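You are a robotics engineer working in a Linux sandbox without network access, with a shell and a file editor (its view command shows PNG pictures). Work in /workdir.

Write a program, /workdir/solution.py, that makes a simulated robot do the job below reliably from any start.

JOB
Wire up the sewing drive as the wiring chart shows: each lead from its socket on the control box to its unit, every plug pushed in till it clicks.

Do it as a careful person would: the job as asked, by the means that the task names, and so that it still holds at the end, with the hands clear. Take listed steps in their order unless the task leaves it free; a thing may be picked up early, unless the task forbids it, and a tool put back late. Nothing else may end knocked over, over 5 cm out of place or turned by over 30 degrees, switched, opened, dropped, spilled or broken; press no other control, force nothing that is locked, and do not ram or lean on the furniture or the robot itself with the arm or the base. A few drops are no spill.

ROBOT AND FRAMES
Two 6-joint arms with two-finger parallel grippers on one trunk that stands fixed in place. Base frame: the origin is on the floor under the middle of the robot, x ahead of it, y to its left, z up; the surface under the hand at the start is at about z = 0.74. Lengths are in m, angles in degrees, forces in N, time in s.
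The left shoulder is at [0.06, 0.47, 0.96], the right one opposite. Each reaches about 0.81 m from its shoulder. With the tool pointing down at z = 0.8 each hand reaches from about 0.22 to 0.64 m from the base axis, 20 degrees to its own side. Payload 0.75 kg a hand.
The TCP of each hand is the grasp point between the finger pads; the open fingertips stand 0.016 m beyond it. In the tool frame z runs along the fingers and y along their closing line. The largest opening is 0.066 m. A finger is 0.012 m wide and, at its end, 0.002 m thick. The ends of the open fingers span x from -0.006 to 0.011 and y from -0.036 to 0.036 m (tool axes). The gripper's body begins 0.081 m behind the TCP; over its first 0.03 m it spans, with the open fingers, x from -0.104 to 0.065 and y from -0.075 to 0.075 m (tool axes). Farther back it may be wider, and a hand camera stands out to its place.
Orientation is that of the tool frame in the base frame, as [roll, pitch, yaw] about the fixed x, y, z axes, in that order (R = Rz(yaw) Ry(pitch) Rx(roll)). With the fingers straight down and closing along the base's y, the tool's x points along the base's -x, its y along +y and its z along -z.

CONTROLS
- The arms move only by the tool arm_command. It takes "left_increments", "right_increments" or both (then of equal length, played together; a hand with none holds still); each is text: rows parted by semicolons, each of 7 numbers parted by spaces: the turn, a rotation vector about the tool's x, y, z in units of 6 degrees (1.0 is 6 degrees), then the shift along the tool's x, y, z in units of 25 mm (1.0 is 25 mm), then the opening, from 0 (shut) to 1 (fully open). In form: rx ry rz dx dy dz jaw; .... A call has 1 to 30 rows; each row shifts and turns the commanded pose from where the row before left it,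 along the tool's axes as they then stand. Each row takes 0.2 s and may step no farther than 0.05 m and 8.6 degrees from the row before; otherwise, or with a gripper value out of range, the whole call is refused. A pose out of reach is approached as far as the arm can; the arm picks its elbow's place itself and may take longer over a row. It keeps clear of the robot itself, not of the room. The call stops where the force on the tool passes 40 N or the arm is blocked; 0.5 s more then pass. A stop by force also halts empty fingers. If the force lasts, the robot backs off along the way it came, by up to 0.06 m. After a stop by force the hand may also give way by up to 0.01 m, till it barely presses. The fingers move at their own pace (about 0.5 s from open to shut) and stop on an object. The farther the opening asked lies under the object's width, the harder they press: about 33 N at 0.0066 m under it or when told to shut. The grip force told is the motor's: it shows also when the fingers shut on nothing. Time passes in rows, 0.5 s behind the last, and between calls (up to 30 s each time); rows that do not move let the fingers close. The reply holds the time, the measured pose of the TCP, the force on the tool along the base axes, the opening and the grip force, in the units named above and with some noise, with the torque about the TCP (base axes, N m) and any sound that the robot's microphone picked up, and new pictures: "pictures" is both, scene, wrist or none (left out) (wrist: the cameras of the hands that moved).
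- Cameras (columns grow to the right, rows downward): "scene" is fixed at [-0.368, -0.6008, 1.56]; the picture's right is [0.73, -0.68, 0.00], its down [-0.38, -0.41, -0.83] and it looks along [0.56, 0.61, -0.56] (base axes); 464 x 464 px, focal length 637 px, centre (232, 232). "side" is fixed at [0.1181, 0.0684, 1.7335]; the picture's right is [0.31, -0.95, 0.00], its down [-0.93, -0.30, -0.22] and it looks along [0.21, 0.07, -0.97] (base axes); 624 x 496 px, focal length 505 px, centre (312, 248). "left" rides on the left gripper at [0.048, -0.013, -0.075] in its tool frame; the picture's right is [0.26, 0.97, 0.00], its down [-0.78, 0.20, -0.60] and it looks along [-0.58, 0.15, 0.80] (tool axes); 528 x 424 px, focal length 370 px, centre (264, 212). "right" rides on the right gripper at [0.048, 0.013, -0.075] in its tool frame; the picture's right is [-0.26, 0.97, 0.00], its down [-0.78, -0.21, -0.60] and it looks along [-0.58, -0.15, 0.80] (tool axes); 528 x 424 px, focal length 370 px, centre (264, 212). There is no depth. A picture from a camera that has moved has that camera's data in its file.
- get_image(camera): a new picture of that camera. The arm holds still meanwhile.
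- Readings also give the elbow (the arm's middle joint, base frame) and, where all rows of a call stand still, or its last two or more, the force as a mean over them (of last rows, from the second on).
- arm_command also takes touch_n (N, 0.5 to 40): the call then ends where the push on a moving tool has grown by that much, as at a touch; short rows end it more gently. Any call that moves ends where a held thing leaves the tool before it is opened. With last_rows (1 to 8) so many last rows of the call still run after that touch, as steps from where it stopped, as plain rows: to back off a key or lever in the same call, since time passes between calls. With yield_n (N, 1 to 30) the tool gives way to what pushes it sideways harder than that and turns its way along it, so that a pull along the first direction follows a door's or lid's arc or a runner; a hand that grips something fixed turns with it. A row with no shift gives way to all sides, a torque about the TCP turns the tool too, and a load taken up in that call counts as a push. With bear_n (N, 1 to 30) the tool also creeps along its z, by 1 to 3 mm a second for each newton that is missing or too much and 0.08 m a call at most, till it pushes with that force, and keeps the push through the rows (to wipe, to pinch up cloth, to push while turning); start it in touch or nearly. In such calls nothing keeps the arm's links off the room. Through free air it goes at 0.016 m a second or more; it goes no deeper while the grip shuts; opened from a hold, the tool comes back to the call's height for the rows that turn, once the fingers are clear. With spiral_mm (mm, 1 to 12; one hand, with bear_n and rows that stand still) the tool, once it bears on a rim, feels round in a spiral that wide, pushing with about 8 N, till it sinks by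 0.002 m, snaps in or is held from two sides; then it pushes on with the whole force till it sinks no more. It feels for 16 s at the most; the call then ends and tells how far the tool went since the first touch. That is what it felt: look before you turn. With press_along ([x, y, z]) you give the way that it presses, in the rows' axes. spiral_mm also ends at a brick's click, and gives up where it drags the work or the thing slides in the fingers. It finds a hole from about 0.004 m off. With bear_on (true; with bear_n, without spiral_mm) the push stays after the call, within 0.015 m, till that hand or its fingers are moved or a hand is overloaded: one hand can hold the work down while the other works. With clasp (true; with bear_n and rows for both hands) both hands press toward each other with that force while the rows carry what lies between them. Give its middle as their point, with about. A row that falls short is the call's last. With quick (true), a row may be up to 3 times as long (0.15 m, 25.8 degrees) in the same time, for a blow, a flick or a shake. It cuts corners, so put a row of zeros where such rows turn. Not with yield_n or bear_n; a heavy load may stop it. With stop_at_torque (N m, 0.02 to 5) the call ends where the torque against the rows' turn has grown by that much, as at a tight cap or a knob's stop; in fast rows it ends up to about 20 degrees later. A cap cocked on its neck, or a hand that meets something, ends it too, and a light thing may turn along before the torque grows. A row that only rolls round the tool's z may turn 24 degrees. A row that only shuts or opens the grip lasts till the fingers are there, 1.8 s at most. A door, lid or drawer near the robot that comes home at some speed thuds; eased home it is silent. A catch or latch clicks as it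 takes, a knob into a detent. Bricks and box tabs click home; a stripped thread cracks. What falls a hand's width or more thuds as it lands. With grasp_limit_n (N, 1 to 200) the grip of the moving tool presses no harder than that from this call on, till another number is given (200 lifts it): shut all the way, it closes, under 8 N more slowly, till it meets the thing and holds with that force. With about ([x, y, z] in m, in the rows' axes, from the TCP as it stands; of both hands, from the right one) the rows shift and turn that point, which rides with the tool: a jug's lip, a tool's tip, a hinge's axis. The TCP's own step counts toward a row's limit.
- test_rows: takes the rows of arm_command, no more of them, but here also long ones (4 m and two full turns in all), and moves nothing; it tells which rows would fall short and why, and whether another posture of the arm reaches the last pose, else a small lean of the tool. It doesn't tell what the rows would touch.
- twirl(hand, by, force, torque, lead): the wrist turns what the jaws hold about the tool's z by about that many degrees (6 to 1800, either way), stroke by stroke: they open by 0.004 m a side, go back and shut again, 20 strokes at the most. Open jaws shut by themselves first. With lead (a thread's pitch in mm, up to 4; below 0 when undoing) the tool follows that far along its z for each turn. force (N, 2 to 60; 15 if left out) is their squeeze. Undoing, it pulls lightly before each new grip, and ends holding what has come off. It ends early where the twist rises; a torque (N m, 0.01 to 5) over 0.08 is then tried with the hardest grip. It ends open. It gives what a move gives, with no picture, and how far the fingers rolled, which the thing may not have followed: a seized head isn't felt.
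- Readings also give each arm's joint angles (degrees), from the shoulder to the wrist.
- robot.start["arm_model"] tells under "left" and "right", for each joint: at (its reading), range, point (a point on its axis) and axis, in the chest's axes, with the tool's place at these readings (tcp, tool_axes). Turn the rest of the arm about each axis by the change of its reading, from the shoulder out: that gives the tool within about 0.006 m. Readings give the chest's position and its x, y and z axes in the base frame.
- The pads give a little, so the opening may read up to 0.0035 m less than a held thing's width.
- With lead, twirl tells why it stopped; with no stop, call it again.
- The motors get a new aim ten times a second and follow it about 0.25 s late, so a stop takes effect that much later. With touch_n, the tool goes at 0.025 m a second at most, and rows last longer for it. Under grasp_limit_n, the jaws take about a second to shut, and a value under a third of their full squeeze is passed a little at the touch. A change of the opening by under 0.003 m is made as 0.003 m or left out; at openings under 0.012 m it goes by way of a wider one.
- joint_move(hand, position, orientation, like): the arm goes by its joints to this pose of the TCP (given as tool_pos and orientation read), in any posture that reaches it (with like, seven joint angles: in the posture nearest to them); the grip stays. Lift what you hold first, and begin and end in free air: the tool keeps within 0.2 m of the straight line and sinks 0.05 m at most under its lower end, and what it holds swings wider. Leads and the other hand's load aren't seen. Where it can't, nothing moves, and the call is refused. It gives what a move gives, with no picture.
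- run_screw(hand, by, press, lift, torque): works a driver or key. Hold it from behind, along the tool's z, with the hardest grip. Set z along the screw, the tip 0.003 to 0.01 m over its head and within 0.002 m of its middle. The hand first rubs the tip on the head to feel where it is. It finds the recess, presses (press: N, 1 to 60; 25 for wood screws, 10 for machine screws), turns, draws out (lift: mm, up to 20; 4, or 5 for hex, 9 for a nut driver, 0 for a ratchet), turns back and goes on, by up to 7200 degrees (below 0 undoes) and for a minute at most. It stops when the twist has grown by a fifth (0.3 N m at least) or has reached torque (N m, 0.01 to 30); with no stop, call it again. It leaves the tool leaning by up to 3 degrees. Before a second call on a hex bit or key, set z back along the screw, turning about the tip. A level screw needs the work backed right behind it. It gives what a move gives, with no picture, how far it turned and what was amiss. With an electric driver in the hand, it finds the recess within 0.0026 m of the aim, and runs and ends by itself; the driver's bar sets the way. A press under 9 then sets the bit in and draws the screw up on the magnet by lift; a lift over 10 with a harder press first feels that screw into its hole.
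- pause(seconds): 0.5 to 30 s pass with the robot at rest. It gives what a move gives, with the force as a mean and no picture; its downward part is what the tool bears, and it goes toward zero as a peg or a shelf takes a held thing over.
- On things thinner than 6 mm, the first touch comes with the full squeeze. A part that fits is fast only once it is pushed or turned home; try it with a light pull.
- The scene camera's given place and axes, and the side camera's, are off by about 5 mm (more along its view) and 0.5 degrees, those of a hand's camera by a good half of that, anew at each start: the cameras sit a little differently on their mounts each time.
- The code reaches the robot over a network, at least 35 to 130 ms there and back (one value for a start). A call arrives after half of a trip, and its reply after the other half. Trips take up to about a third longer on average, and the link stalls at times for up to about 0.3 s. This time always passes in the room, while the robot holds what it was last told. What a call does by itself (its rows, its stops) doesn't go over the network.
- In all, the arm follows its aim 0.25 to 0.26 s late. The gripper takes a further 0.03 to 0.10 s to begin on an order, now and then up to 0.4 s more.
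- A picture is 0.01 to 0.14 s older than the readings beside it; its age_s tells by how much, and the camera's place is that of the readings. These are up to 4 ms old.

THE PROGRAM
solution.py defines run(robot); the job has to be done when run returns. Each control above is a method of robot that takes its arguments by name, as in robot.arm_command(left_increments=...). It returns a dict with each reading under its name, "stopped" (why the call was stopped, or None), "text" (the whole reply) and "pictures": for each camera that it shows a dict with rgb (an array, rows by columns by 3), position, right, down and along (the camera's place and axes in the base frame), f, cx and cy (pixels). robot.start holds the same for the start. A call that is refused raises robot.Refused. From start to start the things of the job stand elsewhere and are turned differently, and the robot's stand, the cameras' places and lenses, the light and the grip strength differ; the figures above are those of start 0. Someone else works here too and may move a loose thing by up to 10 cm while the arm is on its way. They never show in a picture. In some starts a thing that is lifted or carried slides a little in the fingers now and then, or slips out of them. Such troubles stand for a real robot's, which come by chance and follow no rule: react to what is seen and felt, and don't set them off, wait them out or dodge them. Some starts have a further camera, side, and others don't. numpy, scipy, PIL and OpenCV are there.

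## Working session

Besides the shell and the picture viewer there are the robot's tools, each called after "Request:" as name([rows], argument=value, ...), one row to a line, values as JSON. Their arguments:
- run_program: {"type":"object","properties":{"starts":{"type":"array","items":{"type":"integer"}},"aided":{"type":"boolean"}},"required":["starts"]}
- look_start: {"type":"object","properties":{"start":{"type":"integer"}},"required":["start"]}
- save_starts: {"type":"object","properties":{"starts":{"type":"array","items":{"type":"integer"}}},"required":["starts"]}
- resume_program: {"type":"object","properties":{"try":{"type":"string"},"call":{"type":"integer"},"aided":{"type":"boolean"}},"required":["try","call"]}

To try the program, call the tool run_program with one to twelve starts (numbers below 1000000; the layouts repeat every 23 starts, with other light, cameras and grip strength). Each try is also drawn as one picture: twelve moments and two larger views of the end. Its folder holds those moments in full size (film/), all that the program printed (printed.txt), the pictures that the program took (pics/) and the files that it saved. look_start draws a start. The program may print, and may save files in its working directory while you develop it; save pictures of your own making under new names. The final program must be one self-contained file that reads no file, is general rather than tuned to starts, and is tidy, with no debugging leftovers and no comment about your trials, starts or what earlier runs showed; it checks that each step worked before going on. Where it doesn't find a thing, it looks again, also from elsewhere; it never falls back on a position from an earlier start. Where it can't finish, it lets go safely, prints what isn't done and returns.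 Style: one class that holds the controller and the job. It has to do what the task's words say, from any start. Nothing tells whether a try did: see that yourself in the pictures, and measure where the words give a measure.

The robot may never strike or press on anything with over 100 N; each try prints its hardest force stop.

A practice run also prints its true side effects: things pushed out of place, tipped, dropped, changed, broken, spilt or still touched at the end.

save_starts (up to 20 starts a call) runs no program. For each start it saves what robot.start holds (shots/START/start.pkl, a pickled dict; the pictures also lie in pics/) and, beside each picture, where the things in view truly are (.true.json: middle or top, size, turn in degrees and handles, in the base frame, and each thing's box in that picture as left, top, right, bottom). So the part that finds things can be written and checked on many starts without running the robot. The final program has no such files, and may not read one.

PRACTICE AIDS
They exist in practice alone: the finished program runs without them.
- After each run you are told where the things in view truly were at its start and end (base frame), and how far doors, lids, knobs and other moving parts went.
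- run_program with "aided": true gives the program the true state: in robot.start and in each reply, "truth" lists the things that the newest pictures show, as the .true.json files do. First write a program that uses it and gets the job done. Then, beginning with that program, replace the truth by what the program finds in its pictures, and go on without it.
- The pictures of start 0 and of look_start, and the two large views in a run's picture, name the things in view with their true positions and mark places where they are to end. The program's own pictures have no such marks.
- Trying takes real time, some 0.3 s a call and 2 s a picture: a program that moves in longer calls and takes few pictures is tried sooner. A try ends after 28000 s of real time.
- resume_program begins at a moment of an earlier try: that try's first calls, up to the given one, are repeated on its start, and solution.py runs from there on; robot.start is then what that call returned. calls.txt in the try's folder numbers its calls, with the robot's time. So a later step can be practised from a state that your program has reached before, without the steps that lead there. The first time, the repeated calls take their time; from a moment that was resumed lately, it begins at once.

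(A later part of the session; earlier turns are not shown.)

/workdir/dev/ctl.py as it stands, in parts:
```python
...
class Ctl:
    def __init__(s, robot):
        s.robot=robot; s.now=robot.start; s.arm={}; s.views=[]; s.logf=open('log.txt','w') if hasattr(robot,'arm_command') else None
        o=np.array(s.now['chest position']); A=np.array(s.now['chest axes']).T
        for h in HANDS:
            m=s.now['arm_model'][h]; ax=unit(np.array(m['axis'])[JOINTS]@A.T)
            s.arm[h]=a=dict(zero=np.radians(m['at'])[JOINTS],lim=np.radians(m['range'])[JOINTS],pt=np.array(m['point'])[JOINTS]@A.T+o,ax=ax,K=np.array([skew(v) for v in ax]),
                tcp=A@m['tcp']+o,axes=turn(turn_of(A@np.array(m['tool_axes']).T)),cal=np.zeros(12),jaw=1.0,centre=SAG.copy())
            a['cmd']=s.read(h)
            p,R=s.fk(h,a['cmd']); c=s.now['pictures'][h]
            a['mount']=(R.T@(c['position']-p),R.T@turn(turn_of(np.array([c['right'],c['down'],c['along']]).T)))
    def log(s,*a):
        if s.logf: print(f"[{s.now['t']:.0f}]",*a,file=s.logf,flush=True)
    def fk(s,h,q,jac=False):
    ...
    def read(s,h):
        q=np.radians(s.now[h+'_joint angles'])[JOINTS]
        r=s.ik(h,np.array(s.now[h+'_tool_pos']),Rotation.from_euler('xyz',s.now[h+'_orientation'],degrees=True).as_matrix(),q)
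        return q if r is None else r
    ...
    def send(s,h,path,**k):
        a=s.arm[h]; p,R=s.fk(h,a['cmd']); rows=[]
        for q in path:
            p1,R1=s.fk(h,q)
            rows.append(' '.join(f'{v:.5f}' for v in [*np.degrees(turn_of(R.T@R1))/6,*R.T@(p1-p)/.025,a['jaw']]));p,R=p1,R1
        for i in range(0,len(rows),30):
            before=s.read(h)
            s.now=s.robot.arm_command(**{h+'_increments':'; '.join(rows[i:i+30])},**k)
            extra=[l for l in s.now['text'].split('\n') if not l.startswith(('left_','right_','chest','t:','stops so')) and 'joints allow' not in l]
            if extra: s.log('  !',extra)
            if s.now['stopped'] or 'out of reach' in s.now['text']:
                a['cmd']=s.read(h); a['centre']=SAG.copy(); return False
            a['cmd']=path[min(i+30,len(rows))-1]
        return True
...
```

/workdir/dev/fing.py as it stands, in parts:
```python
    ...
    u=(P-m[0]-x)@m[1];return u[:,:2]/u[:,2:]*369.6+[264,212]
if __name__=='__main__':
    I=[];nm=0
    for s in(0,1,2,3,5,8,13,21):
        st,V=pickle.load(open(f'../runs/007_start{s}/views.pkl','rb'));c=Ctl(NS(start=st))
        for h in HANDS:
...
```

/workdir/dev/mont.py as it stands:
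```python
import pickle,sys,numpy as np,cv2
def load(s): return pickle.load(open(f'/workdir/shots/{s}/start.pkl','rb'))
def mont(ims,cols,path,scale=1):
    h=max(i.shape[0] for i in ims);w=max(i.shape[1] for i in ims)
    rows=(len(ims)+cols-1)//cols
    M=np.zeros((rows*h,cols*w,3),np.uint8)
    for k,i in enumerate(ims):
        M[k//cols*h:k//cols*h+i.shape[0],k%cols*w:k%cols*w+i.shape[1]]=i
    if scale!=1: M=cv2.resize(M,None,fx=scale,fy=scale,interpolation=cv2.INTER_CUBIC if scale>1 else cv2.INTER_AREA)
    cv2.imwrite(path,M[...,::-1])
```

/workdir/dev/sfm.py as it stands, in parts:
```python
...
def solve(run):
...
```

View /workdir/v/a.png

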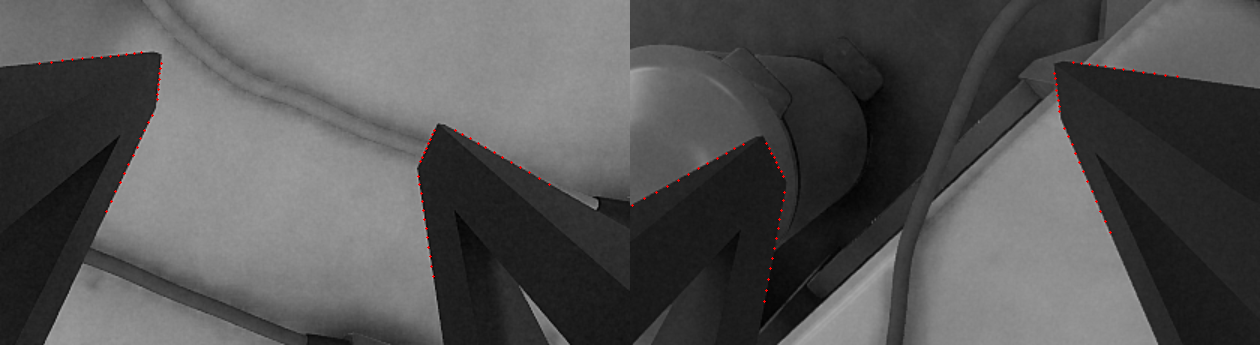

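```bash
cd /workdir
cat > dev/sew.py <<'E'
"""Wire up the sewing drive: four leads, each from its socket on the control box to its unit."""
from itertools import combinations, product
from types import SimpleNamespace

import cv2
import numpy as np
from scipy.optimize import least_squares
from scipy.spatial.transform import Rotation

# Lengths are in m; constants and tool attitudes are in degrees, joint angles in radians.
SIDE = {"left": 1.0, "right": -1.0}
TABLE = 0.74
UP = np.array([0.0, 0.0, 1.0])

# The arm, from the waist to the wrist's roll: its safe range, the dead band that friction leaves
# round each joint's aim, and the sag of that band's middle.
JOINT_RANGE = np.radians([[-120, -60, 28, -120, 16, -168], [120, 67, 150, 120, 115, 168]])
PLAY = np.radians([0.55, 1.45, 0.9, 0.4, 0.4, 0.6])
SAG = np.radians([0.0, 0.5, 0.0, 0.0, 0.15, 0.0])
# Likely size of an arm's errors: joint offsets (rad), then its camera's turn (rad) and shift.
ERROR_SIZE = np.r_[np.radians([1, 1, 1, 3, 1.5, 2.5, 0.25, 0.25, 0.25]), 0.003, 0.003, 0.003]
JAW_SPAN = 0.066
TIP_Z, TIP_FRONT, TIP_REAR, TIP_THICK = 0.016, -0.0002, 0.0096, 0.002


def unit(vectors):
    return vectors / np.linalg.norm(vectors, axis=-1, keepdims=True)


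def turn(vector):
    return Rotation.from_rotvec(vector).as_matrix()


def turn_of(matrix):
    return Rotation.from_matrix(matrix).as_rotvec()


def attitude(yaw=0.0, lean=0.0, roll=0.0):
    """Tool axes with the fingers down, leant forward, rolled to the left and turned to a heading."""
    angles = np.stack(np.broadcast_arrays(180.0 - np.asarray(lean), roll, yaw), axis=-1)
    return Rotation.from_euler("yxz", angles, degrees=True).as_matrix()


def finger_corners(width, back):
    """Both fingers' corners (inner rear, inner front, outer front, outer rear) so far behind the tips."""
    rear, front = TIP_REAR + 0.202 * back, TIP_FRONT - 0.351 * back
    inner, outer = width / 2 + 0.096 * back, width / 2 + TIP_THICK + 0.436 * back
    finger = np.array([[rear, inner], [front, inner], [front, outer], [rear, outer]])
    finger = np.c_[finger, np.full(4, TIP_Z - back)]
    return np.array([finger, finger * [1, -1, 1]])


def sample(image, pixels):
    """Image values at pixel positions (an array of rows of them); zero outside."""
    at = (pixels - 0.5).astype(np.float32)
    return cv2.remap(image, at[..., 0], at[..., 1], cv2.INTER_LINEAR)


def find_edges(inside, pixels, normals, reach):
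    """Where the map `inside` falls off most steeply along each outward normal, and by how much."""
    steps = np.arange(-reach - 1, reach + 1.1, 0.5)
    profile = sample(inside, pixels[:, None] + steps[:, None] * normals[:, None])
    drop = profile[:, :-4] - profile[:, 4:]
    best = np.clip(drop.argmax(axis=1), 1, drop.shape[1] - 2)
    before, peak, after = (drop[np.arange(len(best)), best + k] for k in (-1, 0, 1))
    fraction = np.clip((before - after) / np.minimum(2 * (before - 2 * peak + after), -1e-6), -1, 1)
    return pixels + (steps[best + 2] + 0.5 * fraction)[:, None] * normals, peak


class Job:
    def __init__(self, robot):
        self.robot = robot
        self.now = robot.start
        self.arms = {}
        for hand in SIDE:
            self.set_up_arm(hand)
        self.survey_views = []
        self.matches = []

    # ---- Kinematics ----

    def set_up_arm(self, hand):
        model = self.now["arm_model"][hand]
        points = np.array(model["point"])
        upper = points[3] - points[1]
        self.arms[hand] = arm = SimpleNamespace(
            shoulder=points[1] + self.now["chest position"],
            upper=np.linalg.norm(upper),
            crook=np.arctan2(np.hypot(*upper[:2]), upper[2]) - np.radians(model["at"][1]),
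            fore=np.linalg.norm(points[5] - points[3]),
            hand=np.linalg.norm(model["tcp"] - points[5]),
            error=np.zeros(12), sag=SAG.copy(), jaw=1.0, finger_edges=None)
        arm.aim = self.read_joints(hand)
        tcp, axes = self.forward(hand, arm.aim)
        picture = self.now["pictures"][hand]
        arm.eye = (picture["position"] - tcp) @ axes
        arm.eye_axes = axes.T @ self.picture_axes(picture)
        arm.f, arm.centre = picture["f"], np.array([picture["cx"], picture["cy"]])

    def forward(self, hand, joints):
        """The TCP and the tool's axes at these joint angles (one set or many)."""
        arm = self.arms[hand]
        waist, shoulder, elbow = np.moveaxis(joints[..., :3], -1, 0)
        upper = Rotation.from_euler("ZY", np.stack([waist, shoulder + arm.crook], axis=-1))
        fore = Rotation.from_euler("ZY", np.stack([waist, shoulder + elbow], axis=-1))
        axes = (fore * Rotation.from_euler("ZYZ", joints[..., 3:])).as_matrix()
        return arm.shoulder + upper.apply(UP * arm.upper) + fore.apply(UP * arm.fore) + axes[..., 2] * arm.hand, axes

    def inverse(self, hand, tcp, axes):
        """Joint angles for these poses; a pose too far away gets a straight elbow."""
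        arm = self.arms[hand]
        wrist = tcp - axes[..., 2] * arm.hand - arm.shoulder
        x, y, z = np.moveaxis(wrist, -1, 0)
        span = np.linalg.norm(wrist, axis=-1)
        bend = np.arccos(np.clip((span**2 - arm.upper**2 - arm.fore**2) / (2 * arm.upper * arm.fore), -1, 1))
        rise = np.arctan2(np.hypot(x, y), z) - np.arctan2(arm.fore * np.sin(bend), arm.upper + arm.fore * np.cos(bend))
        waist = np.arctan2(y, x)
        fore = Rotation.from_euler("ZY", np.stack([waist, rise + bend], axis=-1))
        wrist_angles = (fore.inv() * Rotation.from_matrix(axes)).as_euler("ZYZ")
        return np.concatenate([np.stack([waist, rise - arm.crook, bend + arm.crook], axis=-1), wrist_angles], axis=-1)

    @staticmethod
    def joint_room(joints):
        """How far (degrees) the nearest joint is from the end of its safe range."""
        return np.degrees(np.minimum(joints - JOINT_RANGE[0], JOINT_RANGE[1] - joints).min(axis=-1))

    def read_joints(self, hand):
        axes = Rotation.from_euler("xyz", self.now[hand + "_orientation"], degrees=True).as_matrix()
        return self.inverse(hand, np.array(self.now[hand + "_tool_pos"]), axes)

    def joints(self, hand):
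        """The true joint angles: the motors' readings plus the calibrated offsets."""
        return self.read_joints(hand) + self.arms[hand].error[:6]

    def pose(self, hand):
        return self.forward(hand, self.joints(hand))

    # ---- Motion ----

    def send(self, hand, aims, **options):
        """Play a list of joint aims; false if the arm stopped or fell short."""
        arm = self.arms[hand]
        for first in range(0, len(aims), 30):
            part = np.array([arm.aim, *aims[first:first + 30]])
            tcp, axes = self.forward(hand, part)
            back = axes[:-1].transpose(0, 2, 1)
            turns = np.degrees(turn_of(back @ axes[1:])) / 6.0
            shifts = np.einsum("nij,nj->ni", back, np.diff(tcp, axis=0)) / 0.025
            rows = "; ".join(" ".join(f"{v:.5f}" for v in (*a, *b, arm.jaw)) for a, b in zip(turns, shifts))
            self.now = self.robot.arm_command(**{hand + "_increments": rows}, **options)
            if self.now["stopped"] or "out of reach" in self.now["text"]:
                arm.aim, arm.sag = self.read_joints(hand), SAG.copy()
                return False
            arm.aim = part[-1]
        return True

    def follow(self, hand, path, lead=1.0, **options):
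        """Go along a path of true joint angles, aiming ahead by each joint's dead band."""
        arm = self.arms[hand]
        start = self.joints(hand)
        aim, passed, way, aims = arm.aim, start, np.zeros(6), []
        for joints in path:
            moving = np.abs(joints - passed) > np.radians([0.025, 0.025, 0.04, 0.15, 0.15, 0.2])
            way = np.where(moving, np.sign(joints - passed), way)
            passed = np.where(moving, joints, passed)
            aim = np.where(moving, joints - arm.error[:6] - arm.sag + lead * way * PLAY / 2, aim)
            aims.append(aim)
        if not self.send(hand, aims, **options):
            return False
        arm.sag = np.where(way != 0, self.read_joints(hand) - arm.aim + lead * way * PLAY / 2, arm.sag)
        return True

    def straight_path(self, hand, start, tcp, axes, step=0.03):
        """Joint angles along the straight line from a posture to a pose."""
        here, facing = self.forward(hand, start)
        twist = turn_of(facing.T @ axes)
        count = int(max(np.linalg.norm(tcp - here) / step, np.linalg.norm(twist) / np.radians(6.0))) + 1
        share = np.arange(1, count + 1)[:, None] / count
        return self.inverse(hand, here + share * (tcp - here), facing @ turn(share * twist))

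    def joint_path(self, hand, start, goal, step=0.03):
        """Joint angles evenly between two postures, close enough together to be rows."""
        tcp, axes = self.forward(hand, np.linspace(start, goal, 21))
        shift = np.linalg.norm(np.diff(tcp, axis=0), axis=1).max()
        twist = np.linalg.norm(turn_of(axes[:-1].transpose(0, 2, 1) @ axes[1:]), axis=1).max()
        return np.linspace(start, goal, int(20 * max(shift / step, twist / np.radians(6.0))) + 2)[1:]

    def move(self, hand, tcp, axes, step=0.03, **options):
        """Go straight to a pose."""
        return self.follow(hand, self.straight_path(hand, self.joints(hand), tcp, axes, step), **options)

    def settle(self, hand, point, goal, tolerance=0.0005):
        """Bring a point that rides with the tool onto its goal, by the three large joints."""
        for _ in range(6):
            joints = self.joints(hand)
            tcp, axes = self.forward(hand, joints + np.vstack([np.zeros(6), 1e-4 * np.eye(6)[:3]]))
            places = tcp + axes @ point
            miss = goal - places[0]
            if np.linalg.norm(miss) < tolerance:
                break
            joints[:3] += np.linalg.solve((places[1:] - places[0]).T / 1e-4, miss)
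            if not self.follow(hand, [joints], lead=0.85):
                return False
        return True

    def set_jaw(self, hand, width, **options):
        """Open or shut the fingers; gives the opening that they come to."""
        self.arms[hand].jaw = min(1.0, width / JAW_SPAN)
        self.send(hand, [self.arms[hand].aim], **options)
        return self.now[hand + "_width"]

    # ---- Cameras ----

    @staticmethod
    def picture_axes(picture):
        return turn(turn_of(np.array([picture["right"], picture["down"], picture["along"]]).T))

    def look(self, hand):
        """A picture by a hand's camera, with the joint readings that go with it."""
        arm = self.arms[hand]
        picture = self.robot.get_image(camera=hand)["pictures"][hand]
        axes = self.picture_axes(picture) @ arm.eye_axes.T
        view = SimpleNamespace(hand=hand, rgb=np.asarray(picture["rgb"]), width=self.now[hand + "_width"],
                               joints=self.inverse(hand, picture["position"] - axes @ arm.eye, axes))
        self.place_camera(view)
        return view

    def mount(self, hand):
        """The camera's true place and axes in the tool's frame."""
        arm = self.arms[hand]
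        return arm.eye + arm.error[9:], turn(arm.error[6:9]) @ arm.eye_axes

    def place_camera(self, view):
        view.tcp, view.tool = self.forward(view.hand, view.joints + self.arms[view.hand].error[:6])
        eye, axes = self.mount(view.hand)
        view.eye, view.axes = view.tcp + view.tool @ eye, view.tool @ axes

    def project(self, view, points):
        arm = self.arms[view.hand]
        local = (points - view.eye) @ view.axes
        return local[..., :2] / np.maximum(local[..., 2:], 1e-4) * arm.f + arm.centre

    def rays(self, view, pixels):
        arm = self.arms[view.hand]
        return unit(np.insert((pixels - arm.centre) / arm.f, 2, 1.0, axis=-1)) @ view.axes.T

    def on_level(self, view, pixels, height):
        """Where the rays through these pixels meet a level plane."""
        rays = self.rays(view, pixels)
        return view.eye + rays * (height - view.eye[2]) / np.minimum(rays[..., 2:], -1e-6)

    def free_pixels(self, view, margin=3):
        """The part of a picture that the camera's own fingers leave open."""
        mask = np.ones(view.rgb.shape[:2], np.uint8)
        for corners in np.concatenate([finger_corners(view.width, back) for back in (0.0, 0.075)], axis=1):
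            hull = cv2.convexHull(self.project(view, view.tcp + corners @ view.tool.T).astype(np.int32))
            cv2.fillConvexPoly(mask, hull, 0)
        return cv2.erode(mask, np.ones((2 * margin + 1,) * 2, np.uint8))

    # ---- Calibration ----

    def finger_outline(self, view):
        """Pixels along the outline of the open fingertips, and the outward normals there."""
        tips, roots = finger_corners(view.width, 0.0), finger_corners(view.width, 0.022)
        pixels, normals = [], []
        for tip, root in zip(tips, roots):
            tip, root = (self.project(view, view.tcp + corners @ view.tool.T) for corners in (tip, root))
            for start, end in ((tip[3], root[3]), (tip[1], root[1]), (tip[0], tip[1])):
                normal = unit((end - start)[::-1] * [-1, 1])
                pixels.append(np.linspace(start, end, 12)[2:-2])
                normals += [normal * np.sign(normal @ (start - np.vstack([tip, root]).mean(axis=0)))] * 8
        return np.vstack(pixels), np.array(normals)

    def calibrate_mount(self, hand):
        """Find where the camera sits on its hand from how the fingertips show in its pictures."""
        arm = self.arms[hand]
        views = [view for view in self.survey_views if view.hand == hand]
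        dark = 255 - np.mean([view.rgb.mean(axis=2) for view in views], axis=0).astype(np.float32)

        def misfit(shift):
            arm.error[9:] = shift
            self.place_camera(views[0])
            return self.finger_misfit(views[0])

        for reach in (30, 20, 10, 5, 3):
            self.place_camera(views[0])
            pixels, normals = self.finger_outline(views[0])
            arm.finger_edges = find_edges(dark, pixels, normals, reach)[0], normals
            misfit(least_squares(misfit, arm.error[9:].copy(), x_scale=0.001, loss="soft_l1", f_scale=reach / 10).x)

    def finger_misfit(self, view):
        edges, normals = self.arms[view.hand].finger_edges
        return ((self.finger_outline(view)[0] - edges) * normals).sum(axis=1)

    def add_survey_view(self, view):
        """Keep a view for the calibration, with its features matched to those of the earlier ones."""
        grey = cv2.cvtColor(view.rgb, cv2.COLOR_RGB2GRAY)
        finder = cv2.SIFT_create(1200, contrastThreshold=0.015, enable_precise_upscale=True)
        keys, marks = finder.detectAndCompute(grey, self.free_pixels(view, 16))
        if len(keys) < 10:
            return
        view.keys, view.marks = np.array([key.pt for key in keys]) + 0.5, unit(np.sqrt(marks))
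        for other in self.survey_views:
            likeness = view.marks @ other.marks.T
            gaps = 1 - np.sort(likeness, axis=1)[:, -2:]
            best = likeness.argmax(axis=1)
            good = (gaps[:, 1] < 0.55 * gaps[:, 0]) & (likeness.argmax(axis=0)[best] == np.arange(len(best)))
            if good.sum() >= 8:
                self.matches.append((view, other, view.keys[good], other.keys[best[good]]))
        self.survey_views.append(view)

    def match_misfit(self, match):
        """By how many pixels each matched pair of rays misses meeting, and where they come nearest."""
        one, other, pixels, other_pixels = match
        ray, other_ray, base = self.rays(one, pixels), self.rays(other, other_pixels), other.eye - one.eye
        spread = np.cross(ray, other_ray)
        lever = np.sqrt((np.cross(base, ray)**2 + np.cross(base, other_ray)**2).sum(axis=1))
        reach = (np.cross(base, other_ray) * spread).sum(axis=1) / ((spread**2).sum(axis=1) + 1e-12)
        return spread @ base / (lever + 1e-6) * self.arms[one.hand].f, one.eye + ray * reach[:, None]

    def calibrate(self, scales=(15.0, 5.0, 2.0, 0.8, 0.4)):
        """Fit both arms' joint offsets and camera mounts so that all survey views agree."""
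        first_views = [next(view for view in self.survey_views if view.hand == hand) for hand in SIDE]

        def apply(errors):
            for arm, error in zip(self.arms.values(), errors.reshape(2, 12)):
                arm.error = error * ERROR_SIZE
            for view in self.survey_views:
                self.place_camera(view)

        def misfit(errors):
            apply(errors)
            pixels = [self.match_misfit(match)[0] for match in self.matches]
            return np.concatenate(pixels + [self.finger_misfit(view) for view in first_views])

        errors = np.concatenate([arm.error / ERROR_SIZE for arm in self.arms.values()])
        for scale in np.repeat(scales, 2):
            miss = misfit(errors)
            slopes = np.array([misfit(errors + step) - miss for step in 1e-3 * np.eye(24)]) / 1e-3
            change = np.zeros(24)
            for _ in range(8):
                weighted = slopes / (scale**2 + (miss + change @ slopes)**2) / 4
                change = -np.linalg.solve(weighted @ slopes.T + np.eye(24), weighted @ miss + errors)
            errors = errors + change
        miss = np.abs(misfit(errors))
        return np.median(miss) < 0.6 and (miss < 1.0).sum() > 400

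    # ---- Choosing poses ----

    def vantage(self, hand, target, distance, yaw, lean, roll, floor=0.05):
        """The reachable posture most like the wished one from which the camera sees a point between the fingers."""
        changes = np.array(list(product(range(-60, 61, 10), range(-24, 25, 8), range(-30, 31, 10), (0, 0.04, 0.08, 0.14))))
        axes = attitude(*(changes[:, :3] + [yaw, lean, roll]).T)
        eye, eye_axes = self.mount(hand)
        tcp = target - axes @ eye - (axes @ eye_axes[:, 2]) * (distance + changes[:, 3:])
        joints = self.inverse(hand, tcp, axes)
        cost = np.linalg.norm(changes / [20, 12, 20, 0.05], axis=1)
        cost[(self.joint_room(joints) < 6) | (tcp[:, 2] < TABLE + floor) | (tcp[:, 0] < 0.2)] = np.inf
        return joints[cost.argmin()] if np.isfinite(cost.min()) else None

    def travel(self, hand, goal):
        return self.follow(hand, self.joint_path(hand, self.joints(hand), goal))

    def park(self, hand):
        return self.travel(hand, self.inverse(hand, np.array([0.28, 0.40 * SIDE[hand], 1.0]), attitude()))

    # ---- Finding the drive ----

    def find_row(self):
        """Roughly where the middle of the row of units is, from the blue foot lift."""
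        for y, yaw in ((-0.16, 5), (-0.22, -15), (-0.10, 25), (-0.30, 20)):
            self.travel("right", self.inverse("right", np.array([0.30, y, 0.97]), attitude(yaw, -5)))
            view = self.look("right")
            red, green, blue = np.moveaxis(cv2.blur(view.rgb, (3, 3)).astype(float), -1, 0)
            mask = (blue > 1.9 * red + 5) & (blue > 1.35 * green) & (green > red)
            _, _, boxes, centres = cv2.connectedComponentsWithStats(mask.astype(np.uint8))
            places = self.on_level(view, centres[1:], TABLE + 0.045)
            sizes = boxes[1:, 4] * (np.abs(places[:, 0] - 0.53) < 0.14)
            if len(sizes) and sizes.max() > 1200:
                return places[sizes.argmax()] + [-0.015, 0.135, 0.0]
        return None

    def survey(self, middle):
        """Look at the row from many sides with both hands."""
        # Place along the row towards the hand's own side, distance, yaw, lean and roll of each view.
        stations = ((0.19, 0.24, 15, 5, 10), (0.15, 0.22, -25, 15, -5), (0.10, 0.34, -35, 0, 15), (0.0, 0.36, -10, 10, -5),
                    (0.0, 0.22, -30, 20, 10), (-0.02, 0.24, 5, 20, -25), (0.05, 0.22, 35, 15, -15), (0.16, 0.24, 45, 10, -25))
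        for hand, side in SIDE.items():
            for along, distance, yaw, lean, roll in stations:
                joints = self.vantage(hand, middle + [0, side * along, 0], distance, side * yaw, lean, side * roll)
                if joints is not None and self.travel(hand, joints):
                    self.add_survey_view(self.look(hand))
            self.park(hand)
            self.calibrate_mount(hand)
        return self.calibrate()
E
cat > dev/harness.py <<'E'
import pickle,time,numpy as np,sys
from types import SimpleNamespace as NS
import sew
from sew import *
np.set_printoptions(suppress=True,linewidth=200,precision=4)
class Dev(Job):
    def __init__(s,robot):
        s.live=hasattr(robot,'arm_command'); s.logf=open('log.txt','w') if s.live else sys.stdout; s.shots=[]
        super().__init__(robot)
    def log(s,*a): print(f"[{s.now['t']:.0f}]",*a,file=s.logf,flush=True)
    def extra(s): return [l for l in s.now['text'].split('\n') if not l.startswith(('left_','right_','chest','t:','stops so','head pan')) and 'joints allow' not in l]
    def send(s,h,aims,**k):
        ok=super().send(h,aims,**k)
        if s.extra(): s.log('  !',h,s.extra())
        return ok
    def look(s,h):
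        v=super().look(h); v.n=len(s.shots); v.t=s.now['t']; v.truth=s.now.get('truth'); v.error=s.arms[h].error.copy()
        v.others={k:(s.read_joints(k),s.now[k+'_width']) for k in SIDE}; s.shots.append(v); return v
    def save(s):
        pickle.dump((s.robot.start,s.shots,{h:s.arms[h].error for h in SIDE}),open('views.pkl','wb'))
def replay(run,cal=True):
    st,V,err=pickle.load(open(f'/workdir/runs/{run}/views.pkl','rb')); j=Dev(NS(start=st))
    if cal:
        for h in SIDE: j.arms[h].error=err[h]
    for v in V: j.place_camera(v)
    return j,V
E
cat > solution.py <<'E'
import sys,os
sys.path.insert(0,'/workdir/dev')
from harness import *
def run(robot):
    j=Dev(robot)
    try:
        for h in SIDE: j.park(h)
        m=j.find_row(); j.log('row',m); j.park('right')
        t=time.process_time()
        j.log(j.survey(m),time.process_time()-t)
        for h in SIDE: j.log(h,np.degrees(j.arms[h].error[:9]).round(2),j.arms[h].error[9:]*1e3)
    finally: j.save()
E
cd dev; python3 - <<'E'
from harness import *
from mont import load
for s in (0,1):
  st=load(s); j=Dev(NS(start=st))
  for h in SIDE: print(np.degrees(j.read_joints(h)),st[h+'_joint angles'],j.arms[h].upper,np.degrees(j.arms[h].crook),j.arms[h].fore,j.arms[h].hand,j.forward(h,j.read_joints(h))[0])
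stations = ((0.19, 0.24, 15, 5, 10), (0.15, 0.22, -25, 15, -5), (0.10, 0.34, -35, 0, 15), (0.0, 0.36, -10, 10, -5),
                    (0.0, 0.22, -30, 20, 10), (-0.02, 0.24, 5, 20, -25), (0.05, 0.22, 35, 15, -15), (0.16, 0.24, 45, 10, -25))
for yc in(-.1,.1):
  for a,d,y,l,r in stations:
    q=j.vantage('left',np.array([.52,yc+a,.785]),d,y,l,r)
    print(yc,None if q is None else (j.forward('left',q)[0],np.degrees(q).round()))
E
```

```text
[-38.5439  -0.0979  80.9321  -0.0115 100.3058 -38.4403] [38.5, -0.1, 0.0, 80.9, 0.0, 100.3, 38.3] 0.30585730332951017 11.224516586384421 0.3000323982505889 0.1997400560728869 [0.3347 0.2511 1.1081]
[54.389  27.9663 62.5969  0.0224 90.9366 53.9797] [54.4, 28.0, 0.0, 62.6, 0.0, 90.9, 54.0] 0.3058644634474557 11.228649536513004 0.29996796495626 0.19976461148061234 [ 0.3441 -0.0732  0.9943]
[-50.4728   9.0811  78.9772   0.101   93.1582 -50.2622] [50.4, 9.1, 0.0, 79.0, 0.0, 93.2, 50.2] 0.3058514999145827 11.229535532400991 0.30005739450978375 0.19974719021803533 [0.3161 0.1602 1.0572]
[59.9854 12.3699 69.2993  0.052  99.6336 59.7868] [60.0, 12.3, 0.0, 69.3, 0.1, 99.6, 59.8] 0.30582403437270916 11.23459862717512 0.2999746822650205 0.19975056946101555 [ 0.2674 -0.1109  1.0839]
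-0.1 (array([0.4297, 0.0423, 0.8947]), array([-51.,  47.,  49.,   5.,  82., -66.]))
-0.1 (array([0.4223, 0.0814, 0.8646]), array([-47.,  31.,  84.,   2.,  49., -24.]))
-0.1 (array([0.3539, 0.0419, 0.9669]), array([-61.,  38.,  52.,  14.,  94., -16.]))
-0.1 (array([ 0.3298, -0.057 ,  0.9715]), array([-64.,  46.,  35.,   3.,  88., -44.]))
-0.1 (array([ 0.4169, -0.0545,  0.8496]), array([-61.,  56.,  42.,  17.,  67., -24.]))
-0.1 (array([ 0.3948, -0.1176,  0.8673]), array([-63.,  55.,  44.,  13.,  52., -78.]))
-0.1 (array([ 0.4213, -0.0792,  0.8642]), array([-61.,  53.,  47.,  16.,  55., -95.]))
-0.1 (array([ 0.4276, -0.0014,  0.8858]), array([ -57.,   39.,   69.,   19.,   51., -113.]))
0.1 (array([0.4346, 0.2242, 0.8891]), array([-38.,  26.,  86.,  11.,  72., -56.]))
0.1 (array([0.4223, 0.2814, 0.8646]), array([-25.,  12., 116.,  -8.,  37.,   5.]))
0.1 (array([0.3491, 0.2124, 0.9669]), array([-49.,  10.,  97.,  15.,  78., -18.]))
0.1 (array([0.3252, 0.1094, 0.9715]), array([-55.,  12.,  92.,   4.,  65., -47.]))
0.1 (array([0.4106, 0.127 , 0.8496]), array([-51.,  26.,  98.,  24.,  43., -35.]))
0.1 (array([0.3948, 0.0824, 0.8673]), array([-50.,  22., 105.,   9.,  22., -67.]))
0.1 (array([0.4359, 0.0926, 0.8656]), array([-50.,  31.,  85.,  18.,  49., -97.]))
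0.1 (array([0.4276, 0.1986, 0.8858]), array([-40.,  13., 112.,  16.,  30., -99.]))
```

Request:
run_program(starts=[0,3,5,8])

```text
start 0: the program ran to its end; ended at 52 s after 39 calls; force stops 0; side effects: none; picture: runs/008_start0/film.png
truly, at the start (base frame, m): red lead middle [0.286, 0.145, 0.743]; red plug middle [0.375, 0.224, 0.747], turned -73.0 degrees; red plug middle [0.404, 0.128, 0.747], turned -73.0 degrees; yellow lead middle [0.297, 0.316, 0.743]; yellow plug middle [0.38, 0.402, 0.747], turned -69.0 degrees; yellow plug middle [0.416, 0.309, 0.747], turned -69.0 degrees; green lead middle [0.281, -0.197, 0.743]; green plug middle [0.344, -0.095, 0.747], turned -57.0 degrees; green plug middle [0.399, -0.179, 0.747], turned -57.0 degrees; purple lead middle [0.341, -0.034, 0.743]; purple plug middle [0.403, 0.063, 0.747], turned -53.0 degrees; purple plug middle [0.463, -0.016, 0.747], turned -53.0 degrees; wiring chart middle [0.674, 0.103, 0.873], turned -88.0 degrees; keeper nut middle [0.404, 0.477, 0.749], turned -90.0 degrees; guide roller middle [0.254, 0.487, 0.747], turned -90.0 degrees; keeper plate middle [0.325, 0.513, 0.744], turned -90.0 degrees
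truly, at the end (base frame, m): red lead middle [0.286, 0.145, 0.743]; red plug middle [0.375, 0.224, 0.747], turned -73.0 degrees; red plug middle [0.404, 0.128, 0.747], turned -73.0 degrees; yellow lead middle [0.297, 0.316, 0.743]; yellow plug middle [0.38, 0.402, 0.747], turned -69.0 degrees; yellow plug middle [0.416, 0.309, 0.747], turned -69.0 degrees; green lead middle [0.281, -0.197, 0.743]; green plug middle [0.344, -0.095, 0.747], turned -57.0 degrees; green plug middle [0.399, -0.179, 0.747], turned -57.0 degrees; purple lead middle [0.341, -0.034, 0.743]; purple plug middle [0.403, 0.063, 0.747], turned -53.0 degrees; purple plug middle [0.463, -0.016, 0.747], turned -53.0 degrees; guide roller middle [0.254, 0.487, 0.747], turned -90.0 degrees; keeper plate middle [0.325, 0.513, 0.744], turned -90.0 degrees; keeper nut middle [0.404, 0.477, 0.749], turned -90.0 degrees; guide roller middle [0.254, 0.545, 0.747], turned -90.0 degrees

start 3: the program ran to its end; ended at 54 s after 39 calls; force stops 0; side effects: none; picture: runs/008_start3/film.png
truly, at the start (base frame, m): red lead middle [0.272, 0.054, 0.743]; red plug middle [0.376, 0.11, 0.747], turned -86.0 degrees; red plug middle [0.383, 0.011, 0.747], turned -86.0 degrees; yellow lead middle [0.264, 0.309, 0.743]; yellow plug middle [0.381, 0.286, 0.747], turned -126.0 degrees; yellow plug middle [0.322, 0.205, 0.747], turned -126.0 degrees; green lead middle [0.265, -0.141, 0.744]; green plug middle [0.365, -0.077, 0.747], turned -83.0 degrees; green plug middle [0.379, -0.176, 0.747], turned -82.0 degrees; purple lead middle [0.269, -0.08, 0.743]; purple plug middle [0.381, -0.041, 0.747], turned -96.0 degrees; purple plug middle [0.372, -0.14, 0.747], turned -96.0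 degrees; wiring chart middle [0.622, -0.003, 0.873], turned -91.0 degrees; keeper nut middle [0.354, 0.377, 0.749], turned -90.0 degrees; keeper plate middle [0.275, 0.413, 0.744], turned -90.0 degrees; arm handle middle [0.419, 0.433, 0.771], turned -90.0 degrees
truly, at the end (base frame, m): red lead middle [0.272, 0.054, 0.743]; red plug middle [0.376, 0.11, 0.747], turned -86.0 degrees; red plug middle [0.383, 0.011, 0.747], turned -86.0 degrees; yellow lead middle [0.264, 0.309, 0.743]; yellow plug middle [0.381, 0.286, 0.747], turned -126.0 degrees; yellow plug middle [0.322, 0.205, 0.747], turned -126.0 degrees; green lead middle [0.265, -0.141, 0.744]; green plug middle [0.365, -0.077, 0.747], turned -83.0 degrees; green plug middle [0.379, -0.176, 0.747], turned -82.0 degrees; purple lead middle [0.269, -0.08, 0.743]; purple plug middle [0.381, -0.041, 0.747], turned -96.0 degrees; purple plug middle [0.372, -0.14, 0.747], turned -96.0 degrees; black lock pin middle [0.315, 0.503, 0.771], turned -90.0 degrees; green stop pin middle [0.359, 0.503, 0.78], turned -90.0 degrees; keeper plate middle [0.275, 0.413, 0.744], turned -90.0 degrees; keeper nut middle [0.354, 0.433, 0.749], turned -90.0 degrees

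start 5: the program ran to its end; ended at 54 s after 39 calls; force stops 0; side effects: none; picture: runs/008_start5/film.png
truly, at the start (base frame, m): red lead middle [0.338, -0.029, 0.743]; red plug middle [0.437, 0.036, 0.747], turned -81.0 degrees; red plug middle [0.452, -0.062, 0.747], turned -81.0 degrees; yellow lead middle [0.34, 0.192, 0.743]; yellow plug middle [0.453, 0.231, 0.747], turned -96.0 degrees; yellow plug middle [0.443, 0.131, 0.747], turned -96.0 degrees; green lead middle [0.249, -0.194, 0.743]; green plug middle [0.369, -0.19, 0.747], turned -113.0 degrees; green plug middle [0.33, -0.282, 0.747], turned -113.0 degrees; purple lead middle [0.266, -0.065, 0.744]; purple plug middle [0.376, -0.018, 0.747], turned -90.0 degrees; purple plug middle [0.373, -0.116, 0.747], turned -91.0 degrees; wiring chart middle [0.673, -0.106, 0.873], turned -91.0 degrees; guide roller middle [0.254, 0.387, 0.747], turned -90.0 degrees; keeper nut middle [0.404, 0.377, 0.749], turned -90.0 degrees
truly, at the end (base frame, m): red lead middle [0.338, -0.029, 0.743]; red plug middle [0.437, 0.036, 0.747], turned -81.0 degrees; red plug middle [0.452, -0.062, 0.747], turned -81.0 degrees; yellow lead middle [0.34, 0.192, 0.743]; yellow plug middle [0.453, 0.231, 0.747], turned -96.0 degrees; yellow plug middle [0.443, 0.131, 0.747], turned -96.0 degrees; green lead middle [0.249, -0.194, 0.743]; green plug middle [0.369, -0.19, 0.747], turned -113.0 degrees; green plug middle [0.33, -0.282, 0.747], turned -113.0 degrees; purple lead middle [0.266, -0.065, 0.744]; purple plug middle [0.376, -0.018, 0.747], turned -90.0 degrees; purple plug middle [0.373, -0.116, 0.747], turned -91.0 degrees; guide roller middle [0.254, 0.387, 0.747], turned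 -90.0 degrees; guide roller middle [0.254, 0.445, 0.747], turned -90.0 degrees; guide roller middle [0.254, 0.503, 0.747], turned -90.0 degrees; keeper nut middle [0.404, 0.433, 0.749], turned -90.0 degrees

start 8: the program ran to its end; ended at 53 s after 39 calls; force stops 0; side effects: none; picture: runs/008_start8/film.png
truly, at the start (base frame, m): red lead middle [0.307, 0.172, 0.743]; red plug middle [0.407, 0.219, 0.747], turned -96.0 degrees; red plug middle [0.423, 0.119, 0.747], turned -93.0 degrees; yellow lead middle [0.257, 0.271, 0.744]; yellow plug middle [0.346, 0.355, 0.747], turned -68.0 degrees; yellow plug middle [0.371, 0.267, 0.748], turned -66.0 degrees; green lead middle [0.256, -0.154, 0.743]; green plug middle [0.333, -0.063, 0.747], turned -65.0 degrees; green plug middle [0.376, -0.153, 0.747], turned -65.0 degrees; purple lead middle [0.28, 0.152, 0.744]; purple plug middle [0.396, 0.153, 0.747], turned -111.0 degrees; purple plug middle [0.37, 0.081, 0.747], turned -105.0 degrees; keeper nut middle [0.404, 0.477, 0.749], turned -90.0 degrees; arm handle middle [0.469, 0.533, 0.771], turned -90.0 degrees; keeper plate middle [0.325, 0.513, 0.744], turned -90.0 degrees; keeper nut middle [0.404, 0.533, 0.749], turned -90.0 degrees
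truly, at the end (base frame, m): red lead middle [0.307, 0.172, 0.743]; red plug middle [0.407, 0.219, 0.747], turned -96.0 degrees; red plug middle [0.423, 0.119, 0.747], turned -93.0 degrees; yellow lead middle [0.257, 0.271, 0.744]; yellow plug middle [0.346, 0.355, 0.747], turned -68.0 degrees; yellow plug middle [0.371, 0.267, 0.748], turned -66.0 degrees; green lead middle [0.256, -0.154, 0.743]; green plug middle [0.333, -0.063, 0.747], turned -65.0 degrees; green plug middle [0.376, -0.153, 0.747], turned -65.0 degrees; purple lead middle [0.28, 0.152, 0.744]; purple plug middle [0.396, 0.153, 0.747], turned -111.0 degrees; purple plug middle [0.37, 0.081, 0.747], turned -105.0 degrees; guide roller middle [0.254, 0.487, 0.747], turned -90.0 degrees; keeper plate middle [0.325, 0.513, 0.744], turned -90.0 degrees; keeper nut middle [0.404, 0.477, 0.749], turned -90.0 degrees; guide roller middle [0.254, 0.545, 0.747], turned -90.0 degrees
```

```bash
cd /workdir; tail -n 8 runs/008*/log.txt; cd dev; python3 -c "
from harness import *; from mont import *
j,V=replay('008_start8')
mont([v.rgb[::-1,::-1] for v in V[1:]],4,'../v/a.png',.7)
"
```

```text
==> runs/008_start0/log.txt <==
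[8] row [0.4898 0.0642 0.785 ]
[52] True 4.519998147
[52] left [-1.16 -0.45  0.2   4.79  0.28 -2.59 -0.33 -0.01  0.03] [0.3004 2.5248 2.4568]
[52] right [ 0.49 -0.19 -0.52  0.04 -1.36  0.36  0.22 -0.11 -0.03] [-0.9283  3.3431  6.3776]

==> runs/008_start3/log.txt <==
[8] row [ 0.4429 -0.0209  0.785 ]
[54] True 4.770116182
[54] left [-0.37 -0.04 -0.8   2.15  2.93  0.41  0.1  -0.2  -0.06] [ 1.7259 -1.2642  3.2456]
[54] right [ 0.93 -0.59 -0.32 -0.31 -0.05  2.7  -0.09 -0.11  0.23] [-0.2562  0.9619  3.0545]

==> runs/008_start5/log.txt <==
[8] row [ 0.4898 -0.0257  0.785 ]
[54] True 5.049860042
[54] left [-2.28  0.56 -0.42  5.8   0.6   0.76  0.1   0.24  0.03] [ 1.6574 -3.2849  1.7274]
[54] right [ 0.29  0.35 -0.53 -0.72  2.18 -2.03 -0.04 -0.32 -0.31] [-0.9373 -0.3414  2.286 ]

==> runs/008_start8/log.txt <==
[8] row [0.4994 0.0726 0.785 ]
[53] True 5.00336304
[53] left [-0.14  0.22 -0.41 -1.14 -1.42  3.8   0.13 -0.16 -0.43] [-0.8925 -0.3141  0.0546]
[53] right [-0.56 -0.15 -0.01 -0.2   1.35 -2.33  0.32 -0.34 -0.3 ] [-0.0891 -3.5425  2.0645]
```

View /workdir/v/a.png

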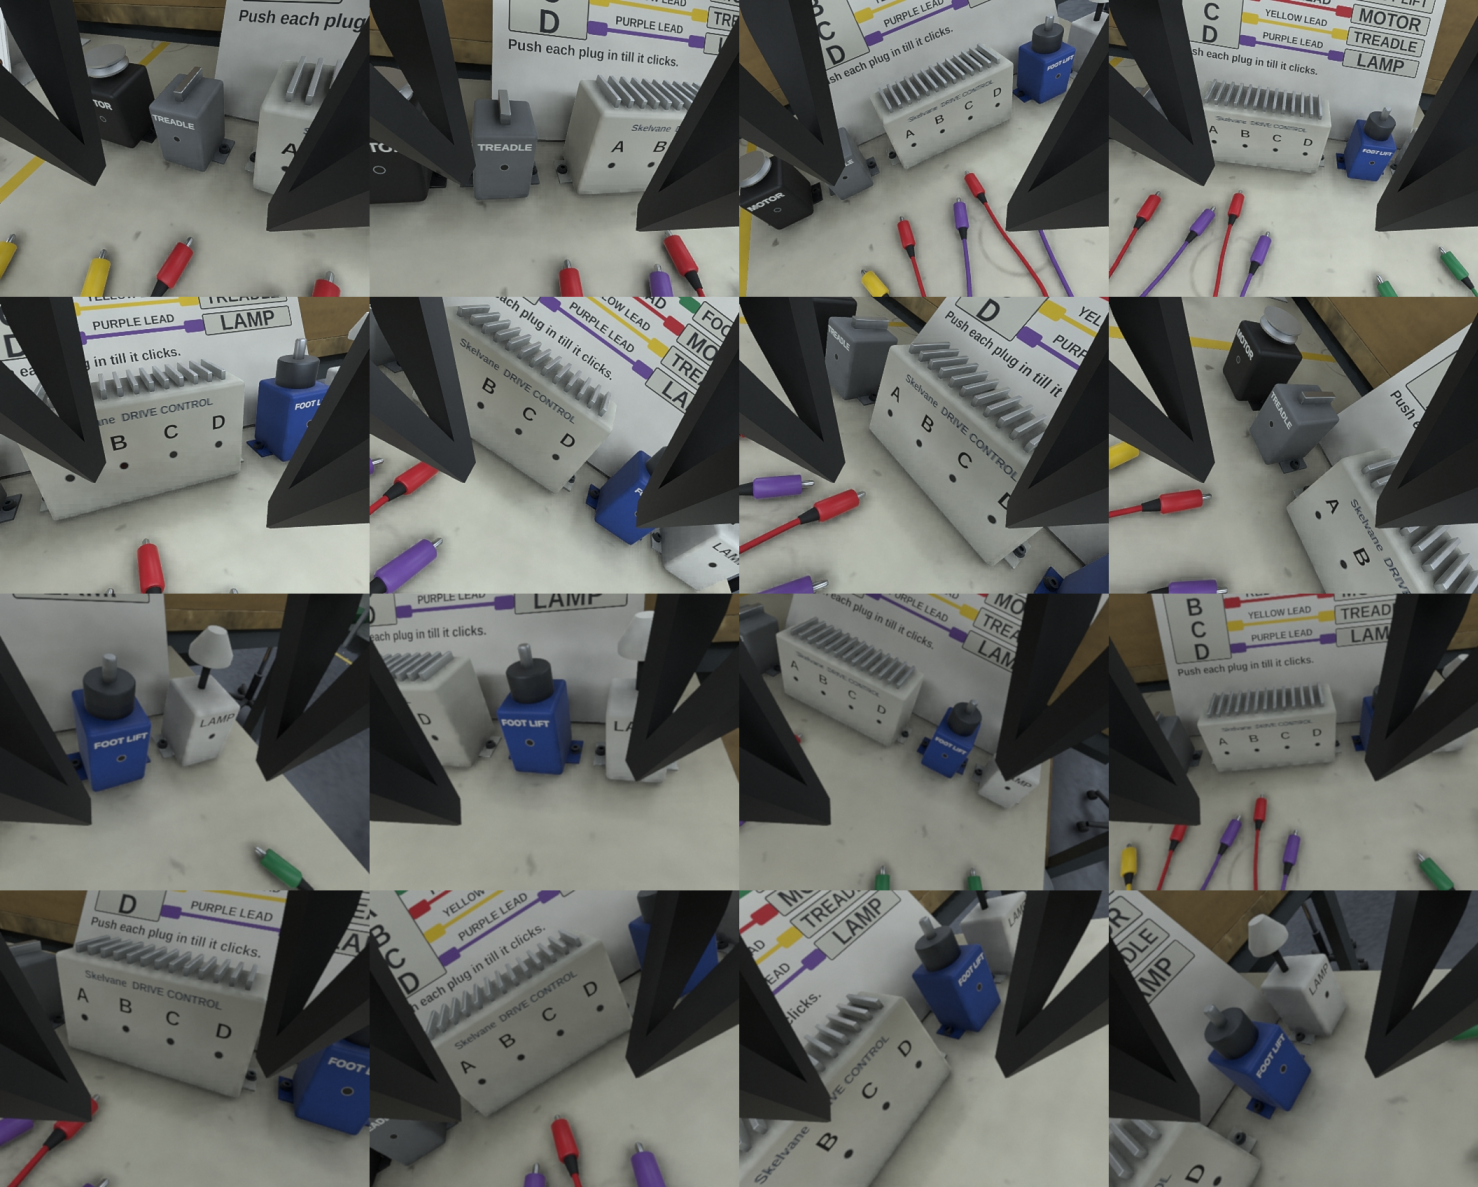

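```bash
cd /workdir/dev; cat > rect.py <<'E'
from harness import *; from mont import *
def ortho(j,V,origin,ex,ey,w,h,res=.0005,med=True):
    g=origin+np.arange(w)[None,:,None]*res*np.array(ex)+np.arange(h)[:,None,None]*res*np.array(ey)
    S=[]
    for v in V:
        px=j.project(v,g);a=sample(v.rgb,px).astype(np.float32);a[sample(j.free_pixels(v),px)==0]=np.nan;S.append(a)
    import warnings
    with warnings.catch_warnings():
        warnings.simplefilter('ignore');return np.nan_to_num(np.nanmedian(S,0)).astype(np.uint8)
def hole(im,res):
    r=np.hypot(*np.mgrid[-12:13,-12:13])*res
    d=(r<.0025).astype(np.float32);o=((r>.0033)&(r<.0048)).astype(np.float32)
    return cv2.filter2D(im,-1,o/o.sum()-d/d.sum())
if __name__=='__main__':
  ims=[]
  for s,yc,x0 in((0,.103,.525),(3,-.003,.475),(5,-.106,.525),(8,.057,.525)):
    j,V=replay(f'008_start{s}');V=V[1:]
    xs=np.arange(-.035,.035,.001)+x0;res=.0005
    g=np.array([0,yc+.3,.81])+np.arange(1200)[None,:,None]*res*np.array([0,-1,0])+np.arange(120)[:,None,None]*res*np.array([0,0,-1])
    M=[j.free_pixels(v,10) for v in V];G=[np.log(v.rgb.mean(2).astype(np.float32)+10) for v in V]
    vol=[]
    for x in xs:
        a=0;n=0
        for v,m,im in zip(V,M,G):
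            px=j.project(v,g+[x,0,0]);ok=cv2.erode(sample(m,px),np.ones((15,15)))>0
            a=a+np.sqrt(np.clip(hole(sample(im,px),res),0,None))*ok;n=n+ok
        vol.append(a/(n+.5))
    vol=np.array(vol);out=[]
    for k in range(10):
        i=np.unravel_index(vol.argmax(),vol.shape);out.append((xs[i[0]],*g[i[1],i[2],1:],vol[i]));vol[:,:,max(0,i[2]-40):i[2]+40]=0
    out=np.array(sorted(out,key=lambda o:-o[1]));print(s,'\n',(out-[0,yc,0,0]).T)
    xb=np.median(out[:,0])
    ims.append(ortho(j,V,np.array([xb,yc+.3,.9]),(0,-1,0),(0,0,-1),1200,340))
    if s==0: ims.append(ortho(j,V,np.array([.62,yc+.3,.82]),(0,-1,0),(-1,0,0),1200,340))
  mont(ims[:3],1,'../v/a.png')
E
time python3 rect.py
```

```text
0 
 [[ 0.524   0.499   0.501   0.501   0.503   0.503   0.538   0.54    0.502   0.528 ]
 [ 0.2955  0.162   0.065   0.023  -0.019  -0.061  -0.126  -0.216  -0.247  -0.299 ]
 [ 0.782   0.785   0.784   0.7845  0.7835  0.784   0.7505  0.7505  0.7865  0.7935]
 [ 0.7725  0.7417  0.9758  0.9753  0.9621  0.9317  0.735   0.7524  0.8665  0.7715]]
3 
 [[ 0.448   0.448   0.443   0.471   0.444   0.445   0.446   0.446   0.446   0.469 ]
 [ 0.2735  0.2495  0.1665  0.1335  0.0695  0.0275 -0.0145 -0.057  -0.2415 -0.289 ]
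 [ 0.81    0.81    0.788   0.7545  0.788   0.7875  0.787   0.7875  0.79    0.8065]
 [ 0.6865  0.7209  0.6381  0.6207  0.9405  0.937   0.9387  0.9087  0.6873  0.624 ]]
5 
 [[ 0.504   0.495   0.494   0.493   0.494   0.493   0.492   0.524   0.492   0.498 ]
 [ 0.3     0.267   0.1695  0.127   0.085   0.0425 -0.0545 -0.111  -0.145  -0.175 ]
 [ 0.782   0.7805  0.781   0.7815  0.7805  0.781   0.7815  0.7505  0.7815  0.81  ]
 [ 0.7523  0.7544  0.9691  0.9849  0.9135  1.0549  0.6733  0.6557  0.81    0.7182]]
8 
 [[ 0.503   0.503   0.505   0.503   0.502   0.502   0.502   0.5     0.499   0.496 ]
 [ 0.3     0.2755  0.2235  0.1965  0.099   0.057   0.015  -0.0275 -0.1245 -0.213 ]
 [ 0.81    0.81    0.7735  0.7815  0.7815  0.781   0.781   0.782   0.782   0.7835]
 [ 0.6549  0.6242  0.5931  0.7528  0.9045  0.9455  0.9077  0.8756  0.577   0.7902]]
real	0m52.265s
user	0m52.580s
sys	0m3.998s
```

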